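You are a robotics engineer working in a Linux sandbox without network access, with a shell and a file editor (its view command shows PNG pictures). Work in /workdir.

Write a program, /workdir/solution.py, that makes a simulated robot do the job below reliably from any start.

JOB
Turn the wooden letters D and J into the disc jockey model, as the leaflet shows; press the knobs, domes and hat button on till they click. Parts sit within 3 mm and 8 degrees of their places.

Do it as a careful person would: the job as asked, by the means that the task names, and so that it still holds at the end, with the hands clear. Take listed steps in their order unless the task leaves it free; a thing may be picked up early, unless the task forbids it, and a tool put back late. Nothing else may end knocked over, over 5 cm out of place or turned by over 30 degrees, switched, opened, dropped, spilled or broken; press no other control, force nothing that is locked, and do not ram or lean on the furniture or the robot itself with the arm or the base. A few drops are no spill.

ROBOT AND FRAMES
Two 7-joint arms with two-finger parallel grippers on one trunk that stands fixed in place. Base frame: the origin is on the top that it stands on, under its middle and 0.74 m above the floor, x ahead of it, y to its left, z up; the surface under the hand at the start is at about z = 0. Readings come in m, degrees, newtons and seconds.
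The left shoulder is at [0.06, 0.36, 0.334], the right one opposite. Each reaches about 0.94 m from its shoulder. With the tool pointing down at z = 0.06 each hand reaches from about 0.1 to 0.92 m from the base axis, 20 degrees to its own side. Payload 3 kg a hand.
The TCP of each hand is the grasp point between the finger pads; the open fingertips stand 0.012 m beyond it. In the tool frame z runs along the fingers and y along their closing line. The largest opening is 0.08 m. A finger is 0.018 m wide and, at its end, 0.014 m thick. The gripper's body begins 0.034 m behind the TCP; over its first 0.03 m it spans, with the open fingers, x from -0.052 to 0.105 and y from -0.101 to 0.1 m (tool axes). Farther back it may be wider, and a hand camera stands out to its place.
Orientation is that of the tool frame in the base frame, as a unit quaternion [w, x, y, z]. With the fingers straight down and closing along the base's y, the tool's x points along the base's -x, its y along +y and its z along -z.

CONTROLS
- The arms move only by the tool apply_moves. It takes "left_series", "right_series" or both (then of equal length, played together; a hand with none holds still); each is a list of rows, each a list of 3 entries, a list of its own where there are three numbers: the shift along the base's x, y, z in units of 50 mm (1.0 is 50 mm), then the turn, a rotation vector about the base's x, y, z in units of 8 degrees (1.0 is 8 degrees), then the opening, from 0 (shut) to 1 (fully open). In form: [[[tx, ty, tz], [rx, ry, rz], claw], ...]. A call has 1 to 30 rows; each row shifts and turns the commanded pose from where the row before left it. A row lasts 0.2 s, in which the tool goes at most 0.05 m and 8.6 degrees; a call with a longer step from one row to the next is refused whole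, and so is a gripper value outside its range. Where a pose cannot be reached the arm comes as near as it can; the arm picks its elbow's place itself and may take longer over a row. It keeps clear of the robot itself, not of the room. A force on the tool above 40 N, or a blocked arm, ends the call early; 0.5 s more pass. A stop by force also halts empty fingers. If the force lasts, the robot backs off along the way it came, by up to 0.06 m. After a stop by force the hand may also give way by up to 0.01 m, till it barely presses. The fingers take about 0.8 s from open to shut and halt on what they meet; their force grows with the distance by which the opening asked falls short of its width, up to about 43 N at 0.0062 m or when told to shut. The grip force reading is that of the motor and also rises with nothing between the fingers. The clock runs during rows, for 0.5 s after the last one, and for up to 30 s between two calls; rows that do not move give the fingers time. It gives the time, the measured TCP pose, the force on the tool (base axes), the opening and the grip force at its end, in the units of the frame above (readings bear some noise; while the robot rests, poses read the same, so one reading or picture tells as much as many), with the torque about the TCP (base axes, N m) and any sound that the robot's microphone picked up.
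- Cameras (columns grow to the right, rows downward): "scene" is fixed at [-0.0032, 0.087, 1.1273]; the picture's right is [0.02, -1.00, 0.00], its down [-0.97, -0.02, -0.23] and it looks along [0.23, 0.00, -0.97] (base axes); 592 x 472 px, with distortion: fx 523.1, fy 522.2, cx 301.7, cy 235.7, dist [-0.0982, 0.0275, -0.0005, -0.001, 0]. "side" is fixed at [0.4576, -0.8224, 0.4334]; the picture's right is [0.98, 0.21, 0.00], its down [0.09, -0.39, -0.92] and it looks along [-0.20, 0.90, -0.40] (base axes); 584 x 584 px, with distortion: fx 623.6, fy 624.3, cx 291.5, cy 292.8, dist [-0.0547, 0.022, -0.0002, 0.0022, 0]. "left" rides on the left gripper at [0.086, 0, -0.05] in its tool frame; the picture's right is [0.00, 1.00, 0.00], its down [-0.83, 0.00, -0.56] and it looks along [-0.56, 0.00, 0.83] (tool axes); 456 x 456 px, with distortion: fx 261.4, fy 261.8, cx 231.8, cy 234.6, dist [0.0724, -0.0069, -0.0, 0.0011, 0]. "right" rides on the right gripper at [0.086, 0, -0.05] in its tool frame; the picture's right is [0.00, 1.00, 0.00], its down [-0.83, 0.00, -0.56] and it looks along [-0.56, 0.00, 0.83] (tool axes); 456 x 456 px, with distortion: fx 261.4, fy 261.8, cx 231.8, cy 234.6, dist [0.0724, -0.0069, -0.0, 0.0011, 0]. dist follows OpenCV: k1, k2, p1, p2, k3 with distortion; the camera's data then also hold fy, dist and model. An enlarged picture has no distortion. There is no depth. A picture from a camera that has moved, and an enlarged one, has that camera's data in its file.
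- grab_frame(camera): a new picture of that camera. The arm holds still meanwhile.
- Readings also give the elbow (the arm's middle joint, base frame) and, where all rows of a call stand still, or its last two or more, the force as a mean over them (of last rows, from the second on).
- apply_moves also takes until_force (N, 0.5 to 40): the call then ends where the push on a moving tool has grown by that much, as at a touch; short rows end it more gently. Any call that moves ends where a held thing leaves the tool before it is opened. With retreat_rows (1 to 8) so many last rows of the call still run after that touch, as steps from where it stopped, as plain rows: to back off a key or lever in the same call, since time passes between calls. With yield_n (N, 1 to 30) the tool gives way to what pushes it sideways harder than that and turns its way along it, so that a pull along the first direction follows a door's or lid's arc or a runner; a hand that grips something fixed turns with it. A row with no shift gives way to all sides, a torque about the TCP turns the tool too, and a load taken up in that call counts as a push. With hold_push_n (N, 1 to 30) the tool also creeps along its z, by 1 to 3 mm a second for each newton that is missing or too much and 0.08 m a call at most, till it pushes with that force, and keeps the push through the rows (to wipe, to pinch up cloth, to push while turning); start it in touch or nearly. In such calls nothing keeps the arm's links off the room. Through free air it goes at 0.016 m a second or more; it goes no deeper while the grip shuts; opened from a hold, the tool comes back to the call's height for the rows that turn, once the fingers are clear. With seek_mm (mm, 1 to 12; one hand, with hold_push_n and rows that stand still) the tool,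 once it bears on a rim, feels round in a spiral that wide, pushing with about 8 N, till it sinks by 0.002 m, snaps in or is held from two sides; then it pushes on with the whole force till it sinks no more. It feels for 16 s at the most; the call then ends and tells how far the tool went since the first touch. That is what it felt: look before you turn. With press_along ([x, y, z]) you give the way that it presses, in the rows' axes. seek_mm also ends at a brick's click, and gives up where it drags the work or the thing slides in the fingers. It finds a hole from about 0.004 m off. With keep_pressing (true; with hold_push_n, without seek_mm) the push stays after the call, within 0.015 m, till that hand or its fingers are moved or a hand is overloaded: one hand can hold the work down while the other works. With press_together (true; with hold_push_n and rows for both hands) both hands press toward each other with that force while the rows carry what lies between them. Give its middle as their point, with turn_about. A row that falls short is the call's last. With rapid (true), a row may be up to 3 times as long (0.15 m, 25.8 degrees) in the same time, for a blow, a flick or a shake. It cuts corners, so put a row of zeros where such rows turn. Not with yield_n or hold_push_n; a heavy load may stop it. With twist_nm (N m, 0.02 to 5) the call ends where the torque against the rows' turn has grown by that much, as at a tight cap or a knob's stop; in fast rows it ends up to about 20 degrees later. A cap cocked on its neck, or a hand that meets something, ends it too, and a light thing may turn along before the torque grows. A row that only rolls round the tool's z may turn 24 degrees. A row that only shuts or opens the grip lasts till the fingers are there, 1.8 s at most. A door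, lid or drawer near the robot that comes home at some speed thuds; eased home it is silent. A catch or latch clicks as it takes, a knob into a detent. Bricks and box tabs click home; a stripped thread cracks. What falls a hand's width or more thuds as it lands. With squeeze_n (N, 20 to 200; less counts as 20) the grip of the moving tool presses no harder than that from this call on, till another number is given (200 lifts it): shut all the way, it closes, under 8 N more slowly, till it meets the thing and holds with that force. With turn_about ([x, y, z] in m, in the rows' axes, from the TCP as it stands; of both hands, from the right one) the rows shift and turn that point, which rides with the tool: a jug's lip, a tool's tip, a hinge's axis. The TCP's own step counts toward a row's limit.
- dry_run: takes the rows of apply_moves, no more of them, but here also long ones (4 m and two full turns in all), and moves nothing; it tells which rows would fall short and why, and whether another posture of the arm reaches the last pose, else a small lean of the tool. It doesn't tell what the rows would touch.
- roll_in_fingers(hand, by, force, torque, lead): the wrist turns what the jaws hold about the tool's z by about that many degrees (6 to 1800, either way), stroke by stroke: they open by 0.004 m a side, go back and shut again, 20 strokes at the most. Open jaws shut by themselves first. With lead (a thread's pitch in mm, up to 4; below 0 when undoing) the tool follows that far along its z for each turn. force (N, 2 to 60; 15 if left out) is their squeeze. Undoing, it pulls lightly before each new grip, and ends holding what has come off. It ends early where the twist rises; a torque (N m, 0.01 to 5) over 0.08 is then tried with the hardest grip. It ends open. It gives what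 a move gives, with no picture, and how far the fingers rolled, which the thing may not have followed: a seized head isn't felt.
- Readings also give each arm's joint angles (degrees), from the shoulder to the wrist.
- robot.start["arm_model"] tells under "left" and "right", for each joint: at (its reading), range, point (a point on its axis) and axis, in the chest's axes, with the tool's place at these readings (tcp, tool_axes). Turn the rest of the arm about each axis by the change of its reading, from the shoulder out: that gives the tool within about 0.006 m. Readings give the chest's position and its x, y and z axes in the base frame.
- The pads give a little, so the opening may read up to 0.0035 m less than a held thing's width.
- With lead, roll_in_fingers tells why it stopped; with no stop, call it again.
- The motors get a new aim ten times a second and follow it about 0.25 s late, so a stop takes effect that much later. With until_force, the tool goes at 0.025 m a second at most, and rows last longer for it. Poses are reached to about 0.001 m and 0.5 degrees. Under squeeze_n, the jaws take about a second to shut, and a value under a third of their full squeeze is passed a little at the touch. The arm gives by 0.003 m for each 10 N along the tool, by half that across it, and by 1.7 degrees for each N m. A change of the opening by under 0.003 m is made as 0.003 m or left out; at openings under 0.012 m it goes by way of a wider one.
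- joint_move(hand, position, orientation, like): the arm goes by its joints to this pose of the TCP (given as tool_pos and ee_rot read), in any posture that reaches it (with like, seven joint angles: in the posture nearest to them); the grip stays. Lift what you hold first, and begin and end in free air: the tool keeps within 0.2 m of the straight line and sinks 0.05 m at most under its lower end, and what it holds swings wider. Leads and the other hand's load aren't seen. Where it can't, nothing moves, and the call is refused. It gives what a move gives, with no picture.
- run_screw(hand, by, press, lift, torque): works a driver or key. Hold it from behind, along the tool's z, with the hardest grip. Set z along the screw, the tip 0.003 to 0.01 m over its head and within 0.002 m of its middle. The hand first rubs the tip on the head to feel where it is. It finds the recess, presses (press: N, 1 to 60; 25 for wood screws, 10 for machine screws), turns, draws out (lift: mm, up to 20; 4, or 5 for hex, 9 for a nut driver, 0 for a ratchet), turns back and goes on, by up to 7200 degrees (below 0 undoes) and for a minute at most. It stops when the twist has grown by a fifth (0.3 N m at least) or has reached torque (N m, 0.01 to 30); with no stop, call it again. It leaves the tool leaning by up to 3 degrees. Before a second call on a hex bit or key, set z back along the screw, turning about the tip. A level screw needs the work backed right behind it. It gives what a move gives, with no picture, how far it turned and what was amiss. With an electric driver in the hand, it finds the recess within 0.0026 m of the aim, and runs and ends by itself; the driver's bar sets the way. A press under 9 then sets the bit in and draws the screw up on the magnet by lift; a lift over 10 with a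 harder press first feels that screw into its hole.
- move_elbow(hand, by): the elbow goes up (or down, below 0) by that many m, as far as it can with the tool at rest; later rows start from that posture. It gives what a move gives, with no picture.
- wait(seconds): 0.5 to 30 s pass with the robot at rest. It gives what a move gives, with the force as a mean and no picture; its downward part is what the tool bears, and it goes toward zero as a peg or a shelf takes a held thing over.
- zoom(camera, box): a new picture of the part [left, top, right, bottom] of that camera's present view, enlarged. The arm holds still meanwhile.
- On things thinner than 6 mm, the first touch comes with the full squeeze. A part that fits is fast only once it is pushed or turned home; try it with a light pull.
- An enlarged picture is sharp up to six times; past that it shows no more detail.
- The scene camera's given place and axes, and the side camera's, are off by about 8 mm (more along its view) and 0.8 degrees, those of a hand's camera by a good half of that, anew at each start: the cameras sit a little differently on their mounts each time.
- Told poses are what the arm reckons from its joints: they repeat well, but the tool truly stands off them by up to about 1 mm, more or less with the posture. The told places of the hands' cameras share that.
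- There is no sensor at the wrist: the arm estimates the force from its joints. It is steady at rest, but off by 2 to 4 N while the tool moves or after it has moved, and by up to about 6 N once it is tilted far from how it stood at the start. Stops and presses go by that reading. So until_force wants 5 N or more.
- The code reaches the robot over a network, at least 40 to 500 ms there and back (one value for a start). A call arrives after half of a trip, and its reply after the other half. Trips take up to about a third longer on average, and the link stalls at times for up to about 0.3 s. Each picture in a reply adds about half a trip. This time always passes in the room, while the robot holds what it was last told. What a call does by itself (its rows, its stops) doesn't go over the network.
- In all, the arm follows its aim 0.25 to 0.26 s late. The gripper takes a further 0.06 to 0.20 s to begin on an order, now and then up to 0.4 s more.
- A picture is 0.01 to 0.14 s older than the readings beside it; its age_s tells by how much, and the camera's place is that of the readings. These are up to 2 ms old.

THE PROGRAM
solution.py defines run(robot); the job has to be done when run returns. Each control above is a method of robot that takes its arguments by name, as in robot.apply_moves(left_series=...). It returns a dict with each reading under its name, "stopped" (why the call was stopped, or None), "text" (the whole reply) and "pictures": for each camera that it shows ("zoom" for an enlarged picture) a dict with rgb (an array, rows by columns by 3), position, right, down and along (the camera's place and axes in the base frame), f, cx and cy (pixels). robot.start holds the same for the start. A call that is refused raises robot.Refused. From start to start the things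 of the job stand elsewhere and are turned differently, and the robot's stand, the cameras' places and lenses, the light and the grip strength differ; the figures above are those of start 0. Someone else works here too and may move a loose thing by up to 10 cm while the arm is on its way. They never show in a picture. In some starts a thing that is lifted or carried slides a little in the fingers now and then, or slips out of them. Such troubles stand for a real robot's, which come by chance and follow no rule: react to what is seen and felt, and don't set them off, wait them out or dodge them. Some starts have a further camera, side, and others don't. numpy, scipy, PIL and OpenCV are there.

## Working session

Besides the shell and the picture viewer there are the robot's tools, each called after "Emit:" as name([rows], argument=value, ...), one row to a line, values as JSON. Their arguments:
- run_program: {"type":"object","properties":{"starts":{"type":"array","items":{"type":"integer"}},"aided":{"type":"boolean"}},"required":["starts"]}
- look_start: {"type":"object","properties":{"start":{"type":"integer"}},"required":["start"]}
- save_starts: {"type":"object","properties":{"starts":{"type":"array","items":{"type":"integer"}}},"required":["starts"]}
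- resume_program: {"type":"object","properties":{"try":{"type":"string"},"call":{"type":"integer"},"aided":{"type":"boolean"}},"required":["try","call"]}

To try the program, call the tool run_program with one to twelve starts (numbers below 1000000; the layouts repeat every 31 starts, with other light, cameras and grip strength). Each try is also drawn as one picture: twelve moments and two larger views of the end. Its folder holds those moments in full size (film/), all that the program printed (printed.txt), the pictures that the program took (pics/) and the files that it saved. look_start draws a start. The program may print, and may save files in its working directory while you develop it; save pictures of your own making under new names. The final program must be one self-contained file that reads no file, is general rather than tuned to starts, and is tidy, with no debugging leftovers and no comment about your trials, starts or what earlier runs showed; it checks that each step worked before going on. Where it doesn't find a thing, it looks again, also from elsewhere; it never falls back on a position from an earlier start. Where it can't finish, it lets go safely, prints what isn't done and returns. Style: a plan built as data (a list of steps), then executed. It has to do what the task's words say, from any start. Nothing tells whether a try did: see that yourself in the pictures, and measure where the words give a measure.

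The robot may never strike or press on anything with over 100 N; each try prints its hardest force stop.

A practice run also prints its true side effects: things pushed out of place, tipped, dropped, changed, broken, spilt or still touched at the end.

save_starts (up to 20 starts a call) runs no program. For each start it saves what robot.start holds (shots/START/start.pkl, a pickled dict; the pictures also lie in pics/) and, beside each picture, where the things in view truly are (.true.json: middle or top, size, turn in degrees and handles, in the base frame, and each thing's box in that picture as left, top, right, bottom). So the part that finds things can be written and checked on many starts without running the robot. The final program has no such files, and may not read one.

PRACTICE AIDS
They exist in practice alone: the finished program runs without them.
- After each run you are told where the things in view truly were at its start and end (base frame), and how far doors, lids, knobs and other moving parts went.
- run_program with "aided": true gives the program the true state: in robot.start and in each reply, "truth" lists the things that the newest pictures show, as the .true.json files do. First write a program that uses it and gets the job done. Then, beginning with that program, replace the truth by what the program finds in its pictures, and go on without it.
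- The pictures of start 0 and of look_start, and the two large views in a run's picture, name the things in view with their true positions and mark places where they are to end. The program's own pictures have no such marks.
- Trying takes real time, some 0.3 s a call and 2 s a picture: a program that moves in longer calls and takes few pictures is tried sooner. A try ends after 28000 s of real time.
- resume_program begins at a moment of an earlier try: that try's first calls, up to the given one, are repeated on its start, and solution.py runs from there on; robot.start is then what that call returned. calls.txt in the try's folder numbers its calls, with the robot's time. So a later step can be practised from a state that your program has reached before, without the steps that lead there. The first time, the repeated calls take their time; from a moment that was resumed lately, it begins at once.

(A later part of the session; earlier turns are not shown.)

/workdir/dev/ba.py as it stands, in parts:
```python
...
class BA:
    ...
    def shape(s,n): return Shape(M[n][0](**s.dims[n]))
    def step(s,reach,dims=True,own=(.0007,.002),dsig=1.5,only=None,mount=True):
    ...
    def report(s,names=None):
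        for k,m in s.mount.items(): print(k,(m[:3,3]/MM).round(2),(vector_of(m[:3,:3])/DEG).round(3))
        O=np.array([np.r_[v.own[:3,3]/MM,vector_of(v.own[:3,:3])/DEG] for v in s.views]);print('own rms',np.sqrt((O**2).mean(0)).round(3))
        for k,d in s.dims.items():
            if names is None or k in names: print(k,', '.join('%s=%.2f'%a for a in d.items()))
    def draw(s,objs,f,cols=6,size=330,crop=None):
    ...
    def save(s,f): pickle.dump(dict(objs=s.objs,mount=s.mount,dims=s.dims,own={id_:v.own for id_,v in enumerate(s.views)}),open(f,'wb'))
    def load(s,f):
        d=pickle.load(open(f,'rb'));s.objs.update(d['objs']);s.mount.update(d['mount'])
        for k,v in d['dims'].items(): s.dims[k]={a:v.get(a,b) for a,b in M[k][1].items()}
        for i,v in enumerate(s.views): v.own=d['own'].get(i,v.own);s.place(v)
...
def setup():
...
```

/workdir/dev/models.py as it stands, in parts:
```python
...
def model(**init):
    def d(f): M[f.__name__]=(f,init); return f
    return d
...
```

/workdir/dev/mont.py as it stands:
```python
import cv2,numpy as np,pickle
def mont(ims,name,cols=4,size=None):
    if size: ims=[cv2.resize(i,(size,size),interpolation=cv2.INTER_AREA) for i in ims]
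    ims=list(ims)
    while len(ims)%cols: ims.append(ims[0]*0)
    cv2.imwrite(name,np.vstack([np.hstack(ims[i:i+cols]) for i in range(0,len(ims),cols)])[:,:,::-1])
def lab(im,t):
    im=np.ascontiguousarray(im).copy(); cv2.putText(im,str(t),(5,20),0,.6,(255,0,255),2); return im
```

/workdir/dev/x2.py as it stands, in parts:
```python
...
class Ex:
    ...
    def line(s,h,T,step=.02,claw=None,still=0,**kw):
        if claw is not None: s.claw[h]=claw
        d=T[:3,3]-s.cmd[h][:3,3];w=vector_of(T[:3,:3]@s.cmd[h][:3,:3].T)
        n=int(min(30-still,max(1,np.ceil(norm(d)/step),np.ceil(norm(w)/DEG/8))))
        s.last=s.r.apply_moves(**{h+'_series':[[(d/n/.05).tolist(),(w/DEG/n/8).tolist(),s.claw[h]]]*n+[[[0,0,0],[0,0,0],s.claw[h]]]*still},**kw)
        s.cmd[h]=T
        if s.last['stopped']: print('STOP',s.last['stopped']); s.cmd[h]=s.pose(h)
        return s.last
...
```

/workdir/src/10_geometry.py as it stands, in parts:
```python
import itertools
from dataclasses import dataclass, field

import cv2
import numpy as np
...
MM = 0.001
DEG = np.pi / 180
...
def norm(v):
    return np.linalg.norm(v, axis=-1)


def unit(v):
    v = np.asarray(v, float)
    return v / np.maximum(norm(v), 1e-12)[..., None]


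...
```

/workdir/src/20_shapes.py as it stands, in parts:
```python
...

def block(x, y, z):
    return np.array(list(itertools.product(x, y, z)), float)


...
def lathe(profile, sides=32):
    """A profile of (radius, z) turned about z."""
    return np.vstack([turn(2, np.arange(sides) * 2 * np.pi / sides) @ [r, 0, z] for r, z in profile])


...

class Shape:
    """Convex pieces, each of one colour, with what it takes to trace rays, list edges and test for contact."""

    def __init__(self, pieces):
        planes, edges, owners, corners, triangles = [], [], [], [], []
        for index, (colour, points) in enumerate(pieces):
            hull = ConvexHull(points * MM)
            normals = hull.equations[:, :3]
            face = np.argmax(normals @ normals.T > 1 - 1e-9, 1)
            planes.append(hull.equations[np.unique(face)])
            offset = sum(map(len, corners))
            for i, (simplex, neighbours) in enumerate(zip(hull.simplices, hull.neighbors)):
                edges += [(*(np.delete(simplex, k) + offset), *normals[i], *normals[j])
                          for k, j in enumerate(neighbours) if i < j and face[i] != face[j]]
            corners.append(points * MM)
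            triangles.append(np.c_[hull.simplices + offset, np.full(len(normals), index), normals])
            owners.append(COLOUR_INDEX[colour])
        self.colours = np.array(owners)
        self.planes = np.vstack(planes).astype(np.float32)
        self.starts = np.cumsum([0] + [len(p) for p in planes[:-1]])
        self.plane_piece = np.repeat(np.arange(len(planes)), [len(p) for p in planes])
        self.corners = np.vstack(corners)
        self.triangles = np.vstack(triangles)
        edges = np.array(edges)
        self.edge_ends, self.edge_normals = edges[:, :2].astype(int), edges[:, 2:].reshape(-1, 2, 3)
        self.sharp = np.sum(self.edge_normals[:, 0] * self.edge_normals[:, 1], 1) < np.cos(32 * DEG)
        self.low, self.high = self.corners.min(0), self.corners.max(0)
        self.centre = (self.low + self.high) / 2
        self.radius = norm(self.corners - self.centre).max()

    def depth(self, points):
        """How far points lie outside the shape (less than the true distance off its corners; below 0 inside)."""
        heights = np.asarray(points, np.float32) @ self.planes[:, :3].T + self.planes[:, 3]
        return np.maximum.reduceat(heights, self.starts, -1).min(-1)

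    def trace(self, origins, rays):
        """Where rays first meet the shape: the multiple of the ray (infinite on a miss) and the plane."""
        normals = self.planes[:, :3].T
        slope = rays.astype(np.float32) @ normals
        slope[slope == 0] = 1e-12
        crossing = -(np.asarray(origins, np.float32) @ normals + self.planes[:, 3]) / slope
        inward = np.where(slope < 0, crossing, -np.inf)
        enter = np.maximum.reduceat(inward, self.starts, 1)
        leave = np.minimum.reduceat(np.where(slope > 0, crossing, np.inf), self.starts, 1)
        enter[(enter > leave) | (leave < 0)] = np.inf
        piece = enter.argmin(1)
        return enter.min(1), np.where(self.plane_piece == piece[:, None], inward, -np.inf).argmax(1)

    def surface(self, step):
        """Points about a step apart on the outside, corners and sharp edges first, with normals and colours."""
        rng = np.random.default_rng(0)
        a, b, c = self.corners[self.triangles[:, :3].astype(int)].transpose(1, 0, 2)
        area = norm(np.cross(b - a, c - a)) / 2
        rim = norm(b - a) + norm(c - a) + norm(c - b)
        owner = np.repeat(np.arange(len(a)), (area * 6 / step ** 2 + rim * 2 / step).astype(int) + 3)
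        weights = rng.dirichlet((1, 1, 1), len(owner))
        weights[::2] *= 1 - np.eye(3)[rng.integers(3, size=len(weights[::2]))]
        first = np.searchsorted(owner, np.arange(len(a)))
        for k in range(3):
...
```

View /workdir/tmp/a.png

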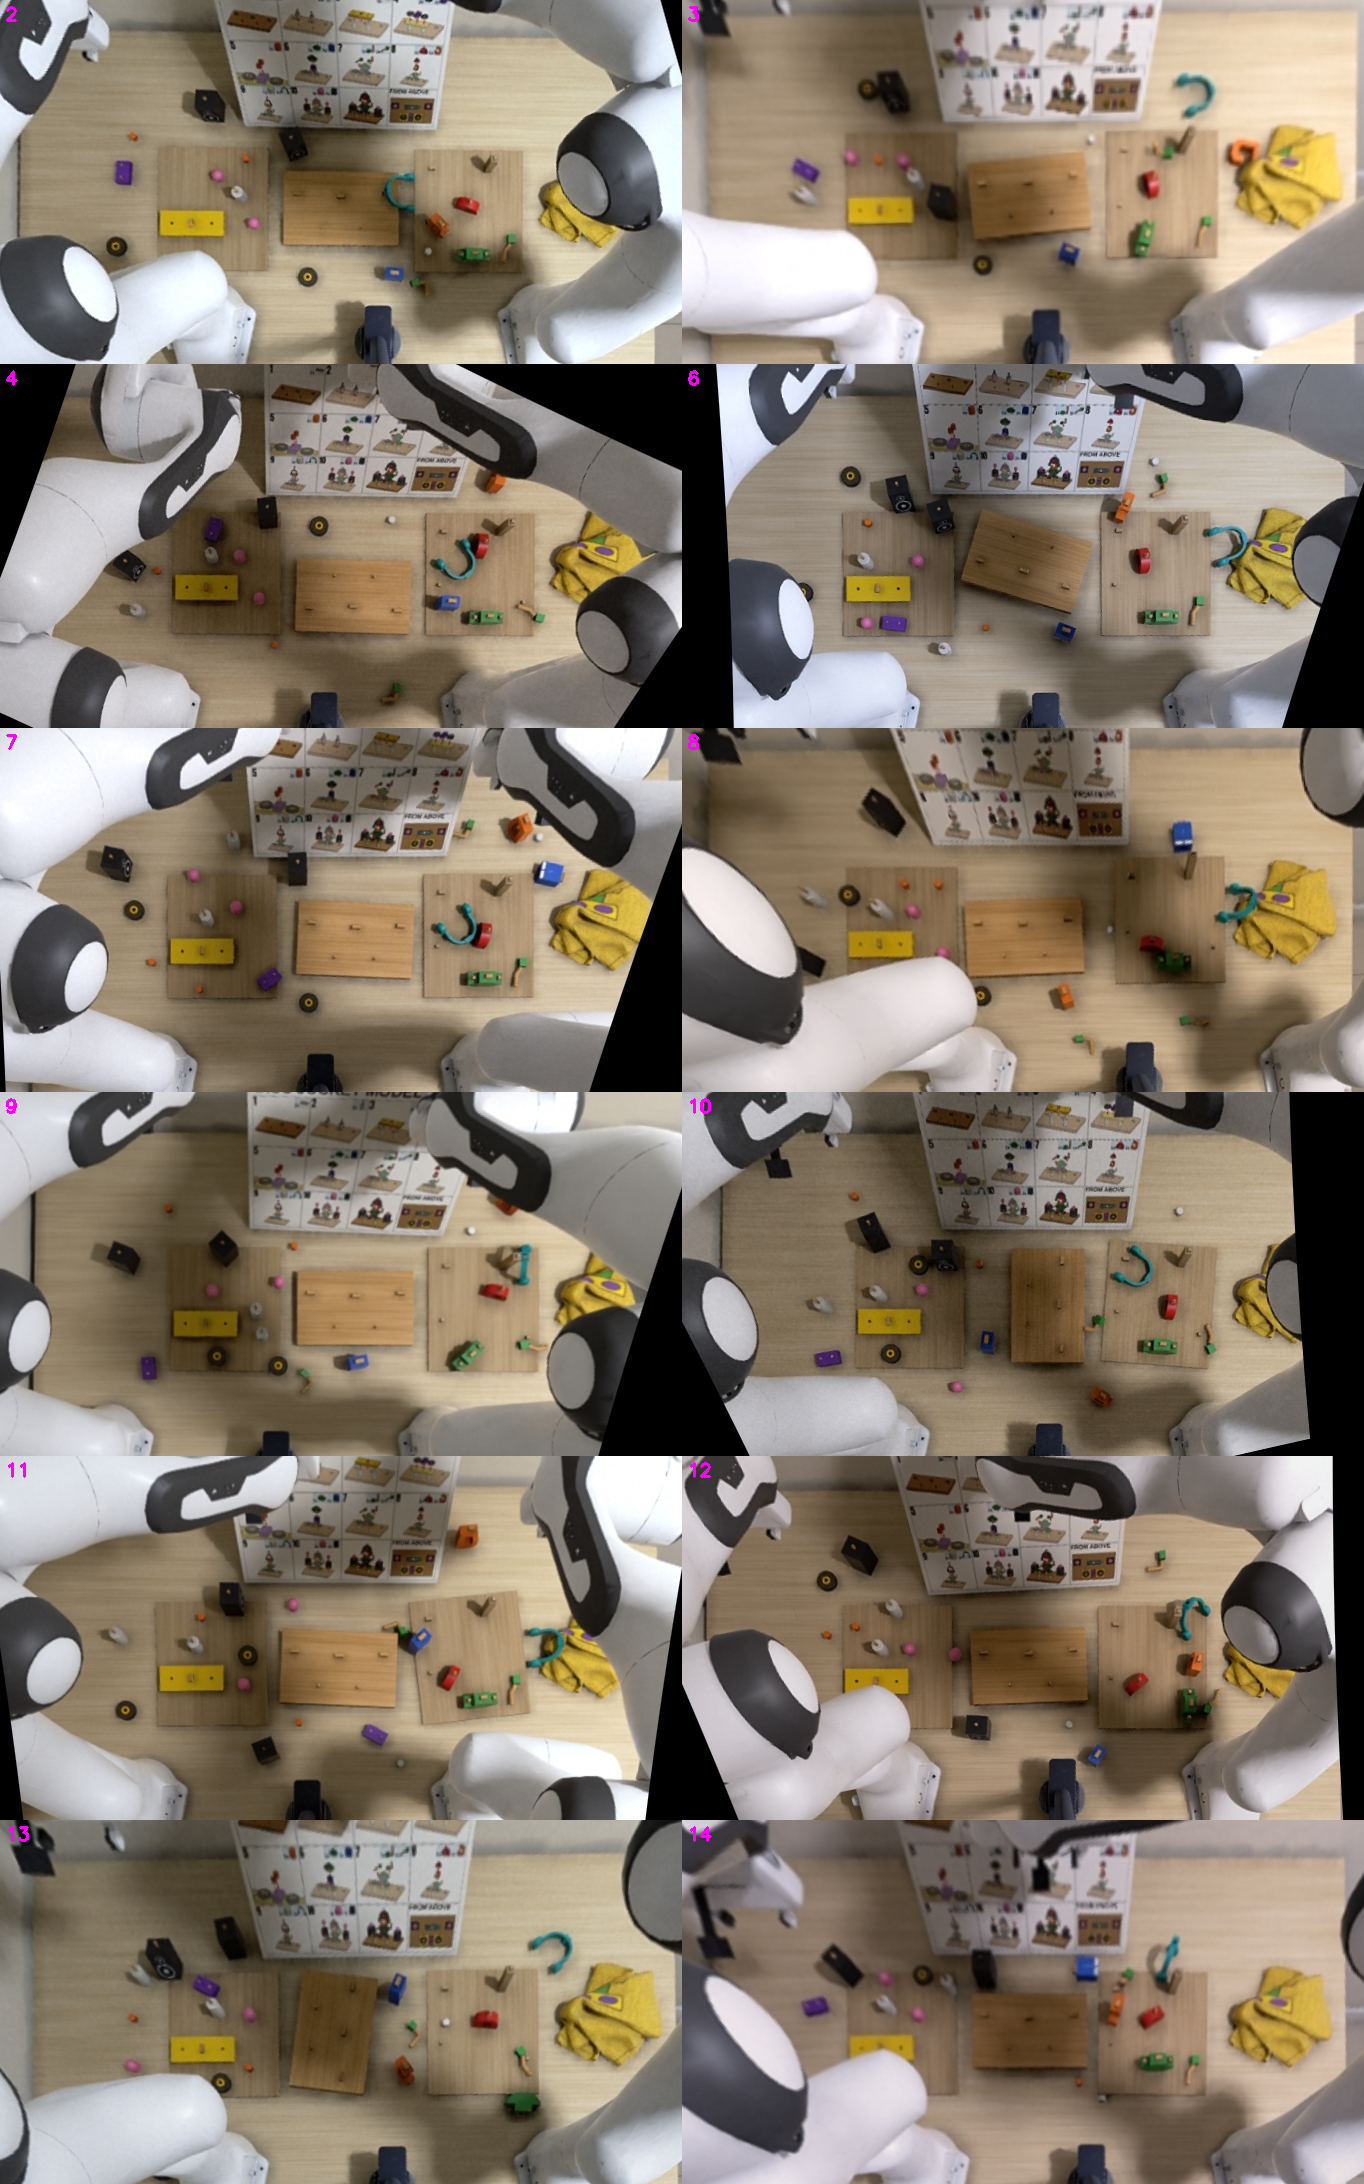

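```bash
cd /workdir/dev; python -c "
from mont import *
L=pickle.load(open('../runs/006_start0/log.pkl','rb'))
mont([lab(L[i]['pic']['rgb'],i) for i in (9,12,15,19,22,27,31,33,57,58,62,68,70,73,75,78,80,83,89,91,95,96,97,98,36)],'../tmp/b.png',5,300)
"
```

```text
(no output)
```

View /workdir/tmp/b.png

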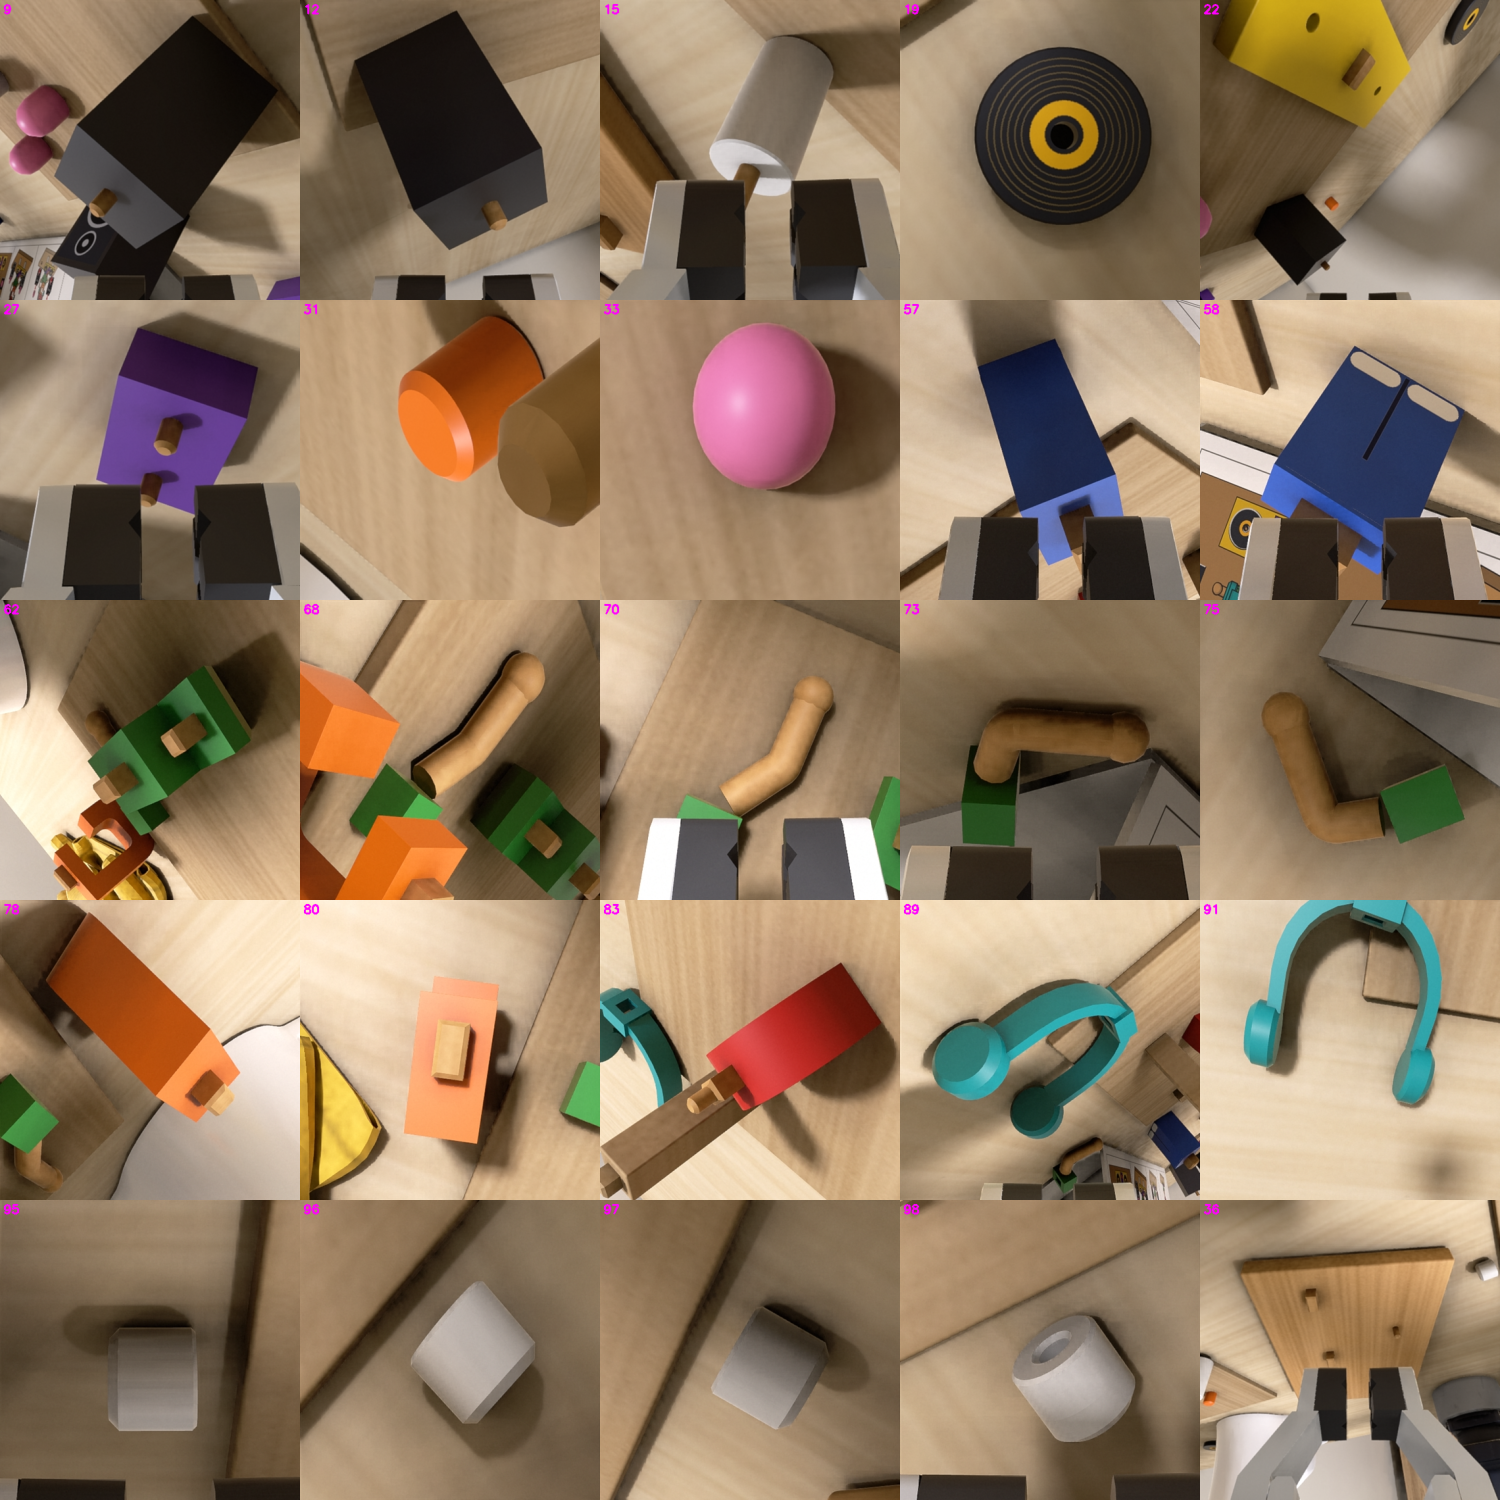

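```bash
cd /workdir; python - <<'E'
s=open('src/20_shapes.py').read()
old=s[s.index('class Shape:'):s.index('    def depth(self')]
new='''class Shape:
    """Convex pieces, each of one colour, with what it takes to trace rays, list edges and test for contact."""

    def __init__(self, pieces):
        planes, edges, corners, triangles = [], [], [], []
        for index, (_, points) in enumerate(pieces):
            hull = ConvexHull(points * MM)
            normals = hull.equations[:, :3]
            face = np.argmax(normals @ normals.T > 1 - 1e-9, 1)
            planes.append(hull.equations[np.unique(face)])
            offset = sum(map(len, corners))
            for i, (simplex, neighbours) in enumerate(zip(hull.simplices, hull.neighbors)):
                edges += [(*(np.delete(simplex, k) + offset), index, *normals[i], *normals[j])
                          for k, j in enumerate(neighbours) if i < j and face[i] != face[j]]
            corners.append(points * MM)
            triangles.append(np.c_[hull.simplices + offset, np.full(len(normals), index), normals])
        self.colours = np.array([COLOUR_INDEX[colour] for colour, _ in pieces])
        self.planes = np.vstack(planes).astype(np.float32)
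        self.starts = np.cumsum([0] + [len(p) for p in planes[:-1]])
        self.plane_piece = np.repeat(np.arange(len(planes)), [len(p) for p in planes])
        self.corners = np.vstack(corners)
        self.triangles = np.vstack(triangles)
        self.low, self.high = self.corners.min(0), self.corners.max(0)
        self.centre = (self.low + self.high) / 2
        self.radius = norm(self.corners - self.centre).max()
        self.edge_ends, self.edge_normals, self.sharp = self.outer_edges(np.array(edges))

    def outer_edges(self, edges):
        """The edges on the outside, with the normals on their two sides and whether they show as a line."""
        ends, piece, normals = edges[:, :2].astype(int), edges[:, 2].astype(int), edges[:, 3:].reshape(-1, 2, 3)
        middles = self.corners[ends].mean(1)
        cosine = np.sum(normals[:, 0] * normals[:, 1], 1)[:, None, None]
        probes = middles[:, None] + 0.15 * MM * unit(cosine * normals - normals[:, ::-1]) + 0.01 * MM * normals
        heights = probes @ self.planes[:, :3].T + self.planes[:, 3]
        depths = np.maximum.reduceat(heights, self.starts, -1)
        buried, cover = depths.min(-1) < 0, depths.argmin(-1)
        goes_on = (self.plane_piece == cover[..., None]) & (normals @ self.planes[:, :3].T > -0.99)
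        normals = np.where(buried[..., None], self.planes[np.where(goes_on, heights, -1).argmax(-1), :3], normals)
        colours = self.colours[np.where(buried, cover, piece[:, None])]
        cosine = np.sum(normals[:, 0] * normals[:, 1], 1)
        sharp = (cosine < np.cos(CREASE)) | (colours[:, 0] != colours[:, 1])
        outside = np.nonzero(~buried.all(1) & (sharp | (cosine < 0.9999)))[0]
        twins = cKDTree(middles[outside]).query_pairs(0.1 * MM, output_type='ndarray')
        outside = np.delete(outside, twins[:, 1])
        return ends[outside], normals[outside], sharp[outside]

    @cached_property
    def cloud(self):
        return self.surface(np.clip(self.radius / 14, 2 * MM, 12 * MM))[0]

'''
s=s.replace(old,new).replace("def block(x, y, z):","CREASE = 36 * DEG\n\n\ndef block(x, y, z):",1)
open('src/20_shapes.py','w').write(s)
s=open('src/10_geometry.py').read()
s=s.replace("from dataclasses import dataclass, field\n","from dataclasses import dataclass, field\nfrom functools import cached_property\n")
open('src/10_geometry.py','w').write(s)
s=open('src/40_edges.py').read()
s=s.replace("np.cos(32 * DEG)","np.cos(CREASE)")
open('src/40_edges.py','w').write(s)
E
cd dev; cat > /tmp/t1.py <<'E'
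import sys; sys.path.insert(0,'/workdir/dev')
from ba import *
import time
b=setup();b.load('../tmp/ba2.pkl')
for k in b.dims:
    t=time.time();s=b.shape(k);t1=time.time();c=s.cloud;print(k,len(s.edge_ends),s.sharp.sum(),len(s.planes),len(c),round(t1-t,2),round(time.time()-t1,2))
b.report()
b.draw(['head','hat','phones','dome','reach'],'../tmp/a.png',5,300)
E
python /tmp/t1.py
```

```text
speaker 304 196 204 1316 0.01 0.03
mixer 212 132 90 1149 0.0 0.01
desk 128 80 68 680 0.0 0.01
trousers 32 32 16 1202 0.0 0.01
shirt 86 86 44 1263 0.0 0.01
leg 228 124 108 792 0.0 0.01
record 216 144 102 975 0.0 0.02
knob 160 96 66 275 0.0 0.0
dome 230 64 130 679 0.0 0.01
stage 272 192 120 851 0.0 0.01
button 208 120 92 276 0.0 0.0
head 124 96 106 1404 0.0 0.03
hat 223 152 156 1098 0.01 0.02
phones 432 272 268 690 0.01 0.02
reach 289 28 164 579 0.01 0.01
raised 301 47 220 723 0.01 0.01
left [-2.68  3.57  2.6 ] [-0.049  0.004  0.508]
right [-2.17 -3.55  2.96] [-0.164  0.143  0.001]
own rms [0.145 0.211 0.141 0.006 0.005 0.002]
speaker w=44.00, d=40.00, h=62.07, r=3.05, ph=8.00, b=1.20, R1=16.14, z1=21.09, R2=7.76, z2=47.12, r1=4.93, r2=2.39, t1=2.33, t2=1.14
mixer w=28.00, d=48.00, h=13.93, r=2.50, ph=7.06, b=1.02, y=13.00
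desk w=136.00, d=54.00, h=9.61, tw=8.11, td=18.12, th=7.26, b=1.19, x=43.20, r=3.24
trousers w=38.00, d=24.00, h=46.04, tw=18.10, td=8.08, th=10.05, b=1.22
shirt w=72.00, d=24.00, h=39.03, wb=38.11, z1=17.03, z2=24.01, wt=35.04, tw=14.08, td=8.05, th=9.00, b=1.10, x=26.98, sw=7.16, sh=10.13
leg r=12.00, h=38.91, c=-0.02, pr=2.99, ph=21.57, b=1.19
record r=21.00, h=8.82, lr=8.23, hr=4.53
knob r=7.00, h=14.96, c=1.49, ch=1.56
dome r=12.09, h=24.00, z1=13.40, r2=10.49, z2=19.44, r3=6.37, z3=23.79
stage w=250.00, d=160.00, h=14.10, lx=43.00, ly=-36.82, r=3.00, ph=8.76, ty=29.58, tw=18.00, td=8.00, th=10.85, sx=96.10, sy=30.10, sw=18.00, sd=8.00, b=1.20
button r=7.46, h=12.85, c=1.51, ch=1.49, hr=3.55
head w=46.00, d=20.00, R=13.86, zh=27.02, xi=11.00, zi=13.02, r=4.96, zb=45.09, h=54.07, xb=14.03, tw=14.07, td=8.07, th=7.03, b=1.22
hat w=52.00, d=20.00, z0=8.82, h=34.64, xi=14.11, zi=9.97, hi=25.15, tw=7.07, th=8.45, b=1.03, r=2.51, ph=7.02, pb=1.03
phones bw=18.02, bd=16.00, bh=8.44, d=11.99, zc=-26.27, Ro=34.05, Ri=28.49, Ho=34.32, Hi=28.76, cz=-50.51, cr=13.00, x0=28.51, x1=30.51, x2=37.53, x3=40.50, r0=11.00, r3=10.02, hw=7.65
reach w=16.03, d=17.99, h=12.99, ax=-3.39, ay=-11.19, az=5.89, ex=-14.06, ey=-25.96, ez=6.05, hx=-15.17, hy=-47.97, hz=6.05, r=5.06, R=6.06
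raised w=15.99, d=17.89, h=12.86, ax=10.86, ay=-0.13, az=7.01, ex=24.92, ey=-0.10, ez=10.18, hx=24.04, hy=0.25, hz=38.04, r=4.98, R=6.02, k=2.16
```

View /workdir/tmp/a.png

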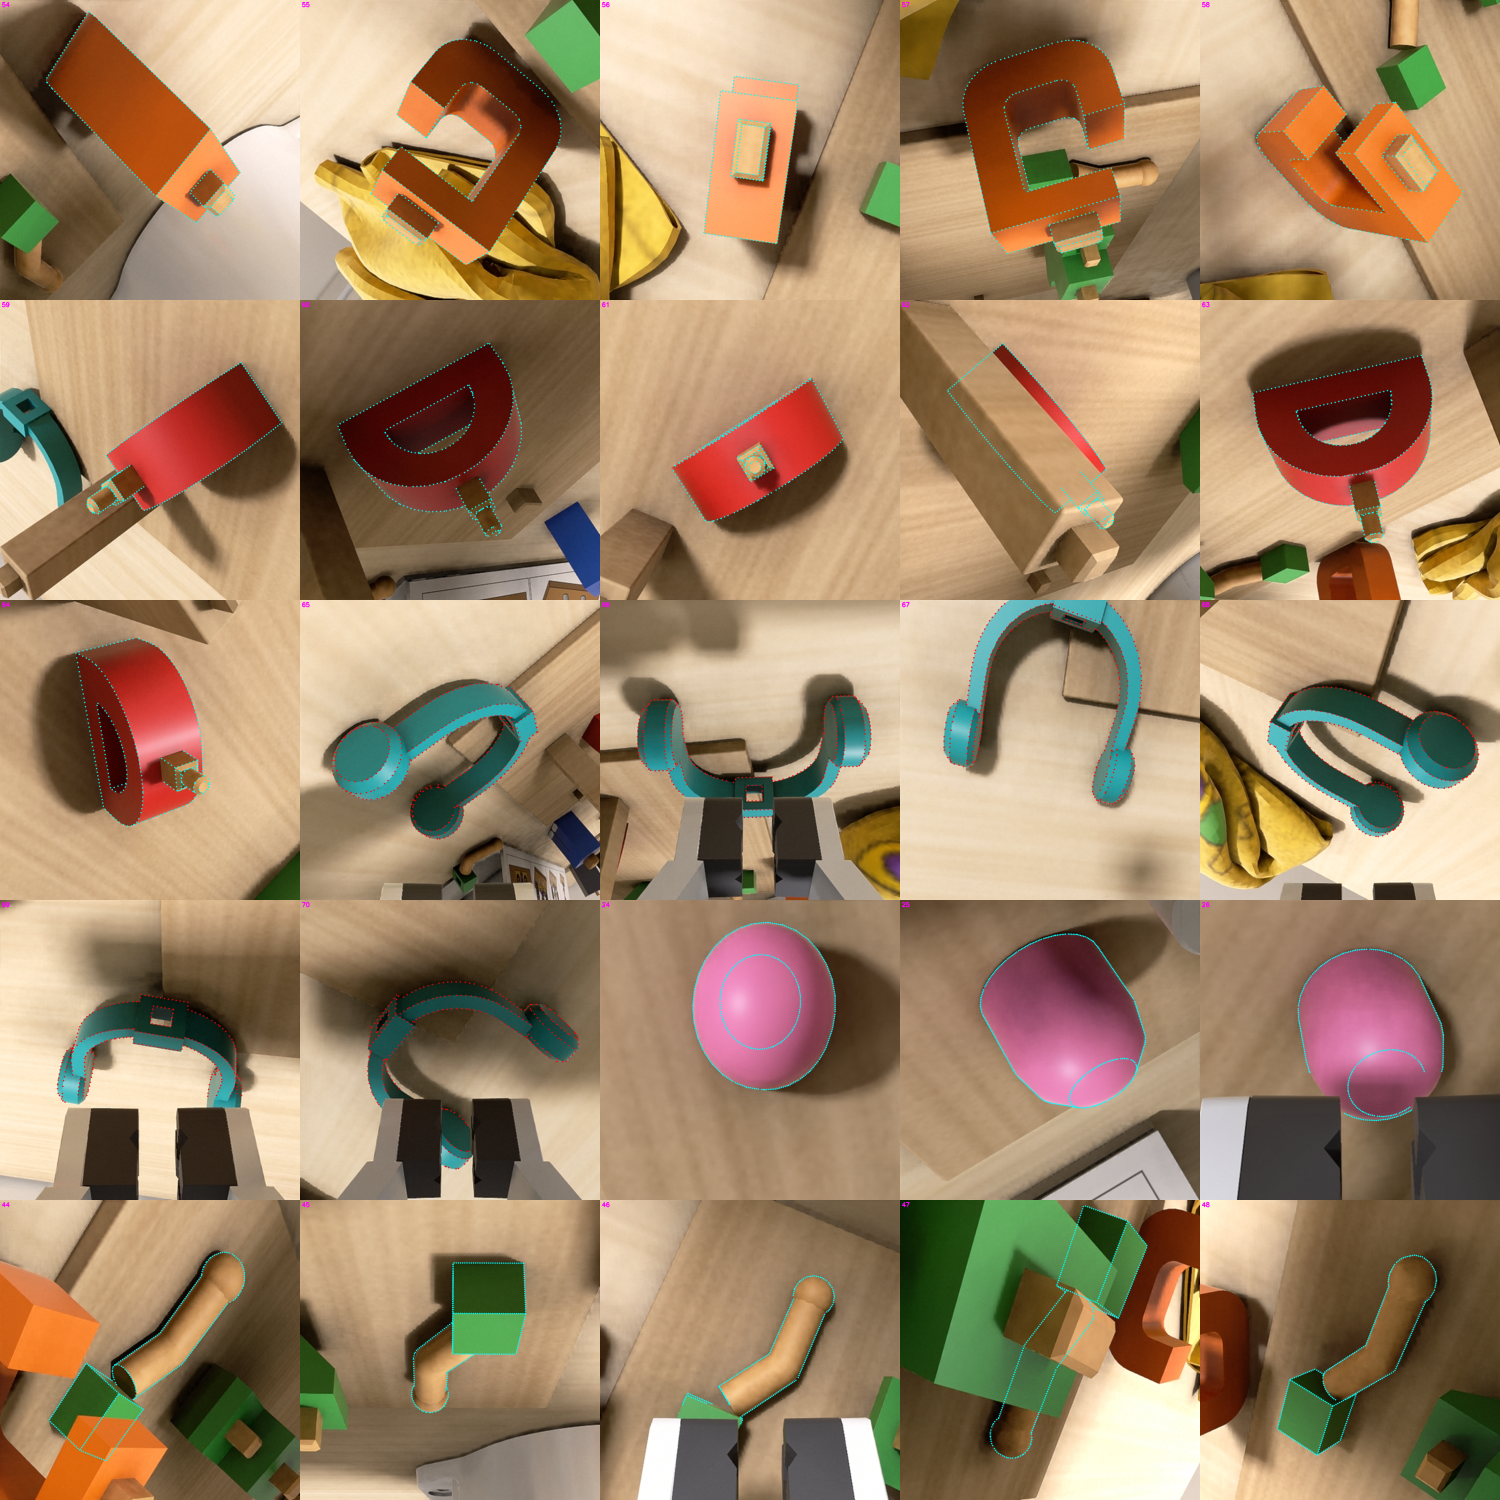

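```bash
cd /workdir/dev; cat >> models2.py <<'E'
@model(r=12,z1=12,r1=11.7,r2=10.6,r3=8.7,r4=6,z4=23,z5=24,r5=3)
def dome(r,z1,r1,r2,r3,r4,z4,z5,r5): return [('pink',lathe([(r,0),(r,z1),(r1,15),(r2,18.5),(r3,21.2),(r4,z4),(r5,z5)]))]
@model(a=9,y0=0,y1=7.6,y2=7.6,z0=-6,z1=12,c=1,k=1)
def pad(a,y0,y1,y2,z0,z1,c,k):
    return [('black',np.array([(s*x,y,z) for s in(1,-1) for x,y,z in((a,y1,z0),(a,y2,z1),(a,y0+c,z0),(a,y0+c,z1),(a-k,y0,z0),(a-k,y0,z1))]))]
E
cat > /tmp/t1.py <<'E'
import sys; sys.path.insert(0,'/workdir/dev')
from ba import *
b=setup();d=pickle.load(open('../tmp/ba2.pkl','rb'));del d['dims']['dome'];pickle.dump(d,open('../tmp/ba2b.pkl','wb'));b.load('../tmp/ba2b.pkl')
for r in (5,3,3,3,2,2): print(b.step(r))
b.report();b.save('../tmp/ba3.pkl')
b.draw(['dome','button','stage'],'../tmp/a.png',4,380)
E
python /tmp/t1.py
```

```text
{'speaker': 0.13, 'leg': 0.15, 'record': 0.38, 'desk': 0.2, 'mixer': 0.11, 'knob': 0.18, 'dome': 0.97, 'stage': 0.37, 'trousers': 0.09, 'shirt': 0.15, 'reach': 0.17, 'raised': 0.25, 'head': 0.17, 'hat': 0.23, 'phones': 0.2, 'button': 0.38}
{'speaker': 0.1, 'leg': 0.15, 'record': 0.24, 'desk': 0.2, 'mixer': 0.12, 'knob': 0.18, 'dome': 0.21, 'stage': 0.34, 'trousers': 0.09, 'shirt': 0.15, 'reach': 0.17, 'raised': 0.26, 'head': 0.13, 'hat': 0.2, 'phones': 0.19, 'button': 0.33}
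{'speaker': 0.1, 'leg': 0.13, 'record': 0.23, 'desk': 0.19, 'mixer': 0.11, 'knob': 0.19, 'dome': 0.17, 'stage': 0.28, 'trousers': 0.08, 'shirt': 0.14, 'reach': 0.17, 'raised': 0.22, 'head': 0.13, 'hat': 0.17, 'phones': 0.18, 'button': 0.32}
{'speaker': 0.1, 'leg': 0.14, 'record': 0.22, 'desk': 0.19, 'mixer': 0.11, 'knob': 0.19, 'dome': 0.15, 'stage': 0.26, 'trousers': 0.08, 'shirt': 0.14, 'reach': 0.17, 'raised': 0.23, 'head': 0.13, 'hat': 0.18, 'phones': 0.17, 'button': 0.32}
{'speaker': 0.1, 'leg': 0.13, 'record': 0.22, 'desk': 0.19, 'mixer': 0.11, 'knob': 0.18, 'dome': 0.15, 'stage': 0.26, 'trousers': 0.08, 'shirt': 0.13, 'reach': 0.17, 'raised': 0.21, 'head': 0.13, 'hat': 0.18, 'phones': 0.17, 'button': 0.31}
{'speaker': 0.09, 'leg': 0.11, 'record': 0.22, 'desk': 0.19, 'mixer': 0.11, 'knob': 0.18, 'dome': 0.14, 'stage': 0.22, 'trousers': 0.08, 'shirt': 0.12, 'reach': 0.17, 'raised': 0.22, 'head': 0.12, 'hat': 0.16, 'phones': 0.17, 'button': 0.3}
left [-2.6   3.64  2.56] [-0.031 -0.03   0.528]
right [-2.14 -3.62  2.94] [-0.172  0.128  0.015]
own rms [0.181 0.245 0.252 0.032 0.031 0.023]
speaker w=44.00, d=40.00, h=62.09, r=3.04, ph=8.11, b=1.24, R1=16.16, z1=21.07, R2=7.77, z2=47.11, r1=4.97, r2=2.39, t1=2.33, t2=1.11
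mixer w=28.00, d=48.00, h=13.93, r=2.51, ph=7.07, b=1.02, y=12.99
desk w=136.00, d=54.00, h=9.54, tw=8.13, td=18.11, th=7.29, b=1.20, x=43.12, r=3.18
trousers w=38.00, d=24.00, h=46.07, tw=18.10, td=8.09, th=10.05, b=1.23
shirt w=72.00, d=24.00, h=39.02, wb=38.12, z1=17.03, z2=24.02, wt=35.03, tw=14.07, td=8.09, th=8.98, b=1.10, x=26.97, sw=7.16, sh=10.10
leg r=12.00, h=38.80, c=-0.00, pr=2.98, ph=21.54, b=1.20
record r=21.00, h=8.76, lr=8.09, hr=4.44
knob r=7.00, h=14.95, c=1.49, ch=1.56
dome r=12.10, z1=13.48, r1=11.68, r2=10.80, r3=8.98, r4=6.14, z4=24.01, z5=24.00, r5=3.00
stage w=250.00, d=160.00, h=14.19, lx=43.43, ly=-37.00, r=2.24, ph=7.18, ty=29.87, tw=17.33, td=3.14, th=9.68, sx=96.18, sy=30.07, sw=17.61, sd=7.57, b=-0.16
button r=7.48, h=12.85, c=1.54, ch=1.49, hr=3.40
head w=46.00, d=20.04, R=13.85, zh=27.04, xi=11.01, zi=13.01, r=5.04, zb=45.15, h=54.13, xb=14.03, tw=14.07, td=8.07, th=7.05, b=1.22
hat w=52.00, d=20.02, z0=8.81, h=34.64, xi=14.10, zi=9.96, hi=25.12, tw=7.07, th=8.43, b=1.03, r=2.52, ph=7.02, pb=1.03
phones bw=18.01, bd=15.91, bh=8.97, d=11.97, zc=-25.67, Ro=34.05, Ri=28.50, Ho=34.27, Hi=28.67, cz=-49.99, cr=13.04, x0=28.52, x1=30.52, x2=37.54, x3=40.52, r0=11.03, r3=10.01, hw=7.69
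reach w=16.04, d=18.00, h=12.98, ax=-3.38, ay=-11.18, az=5.89, ex=-14.06, ey=-25.97, ez=6.02, hx=-15.17, hy=-48.00, hz=6.03, r=5.07, R=6.06
raised w=15.99, d=17.85, h=12.83, ax=10.87, ay=-0.17, az=7.04, ex=24.94, ey=-0.13, ez=10.13, hx=24.04, hy=0.21, hz=38.06, r=4.98, R=6.03, k=2.24
```

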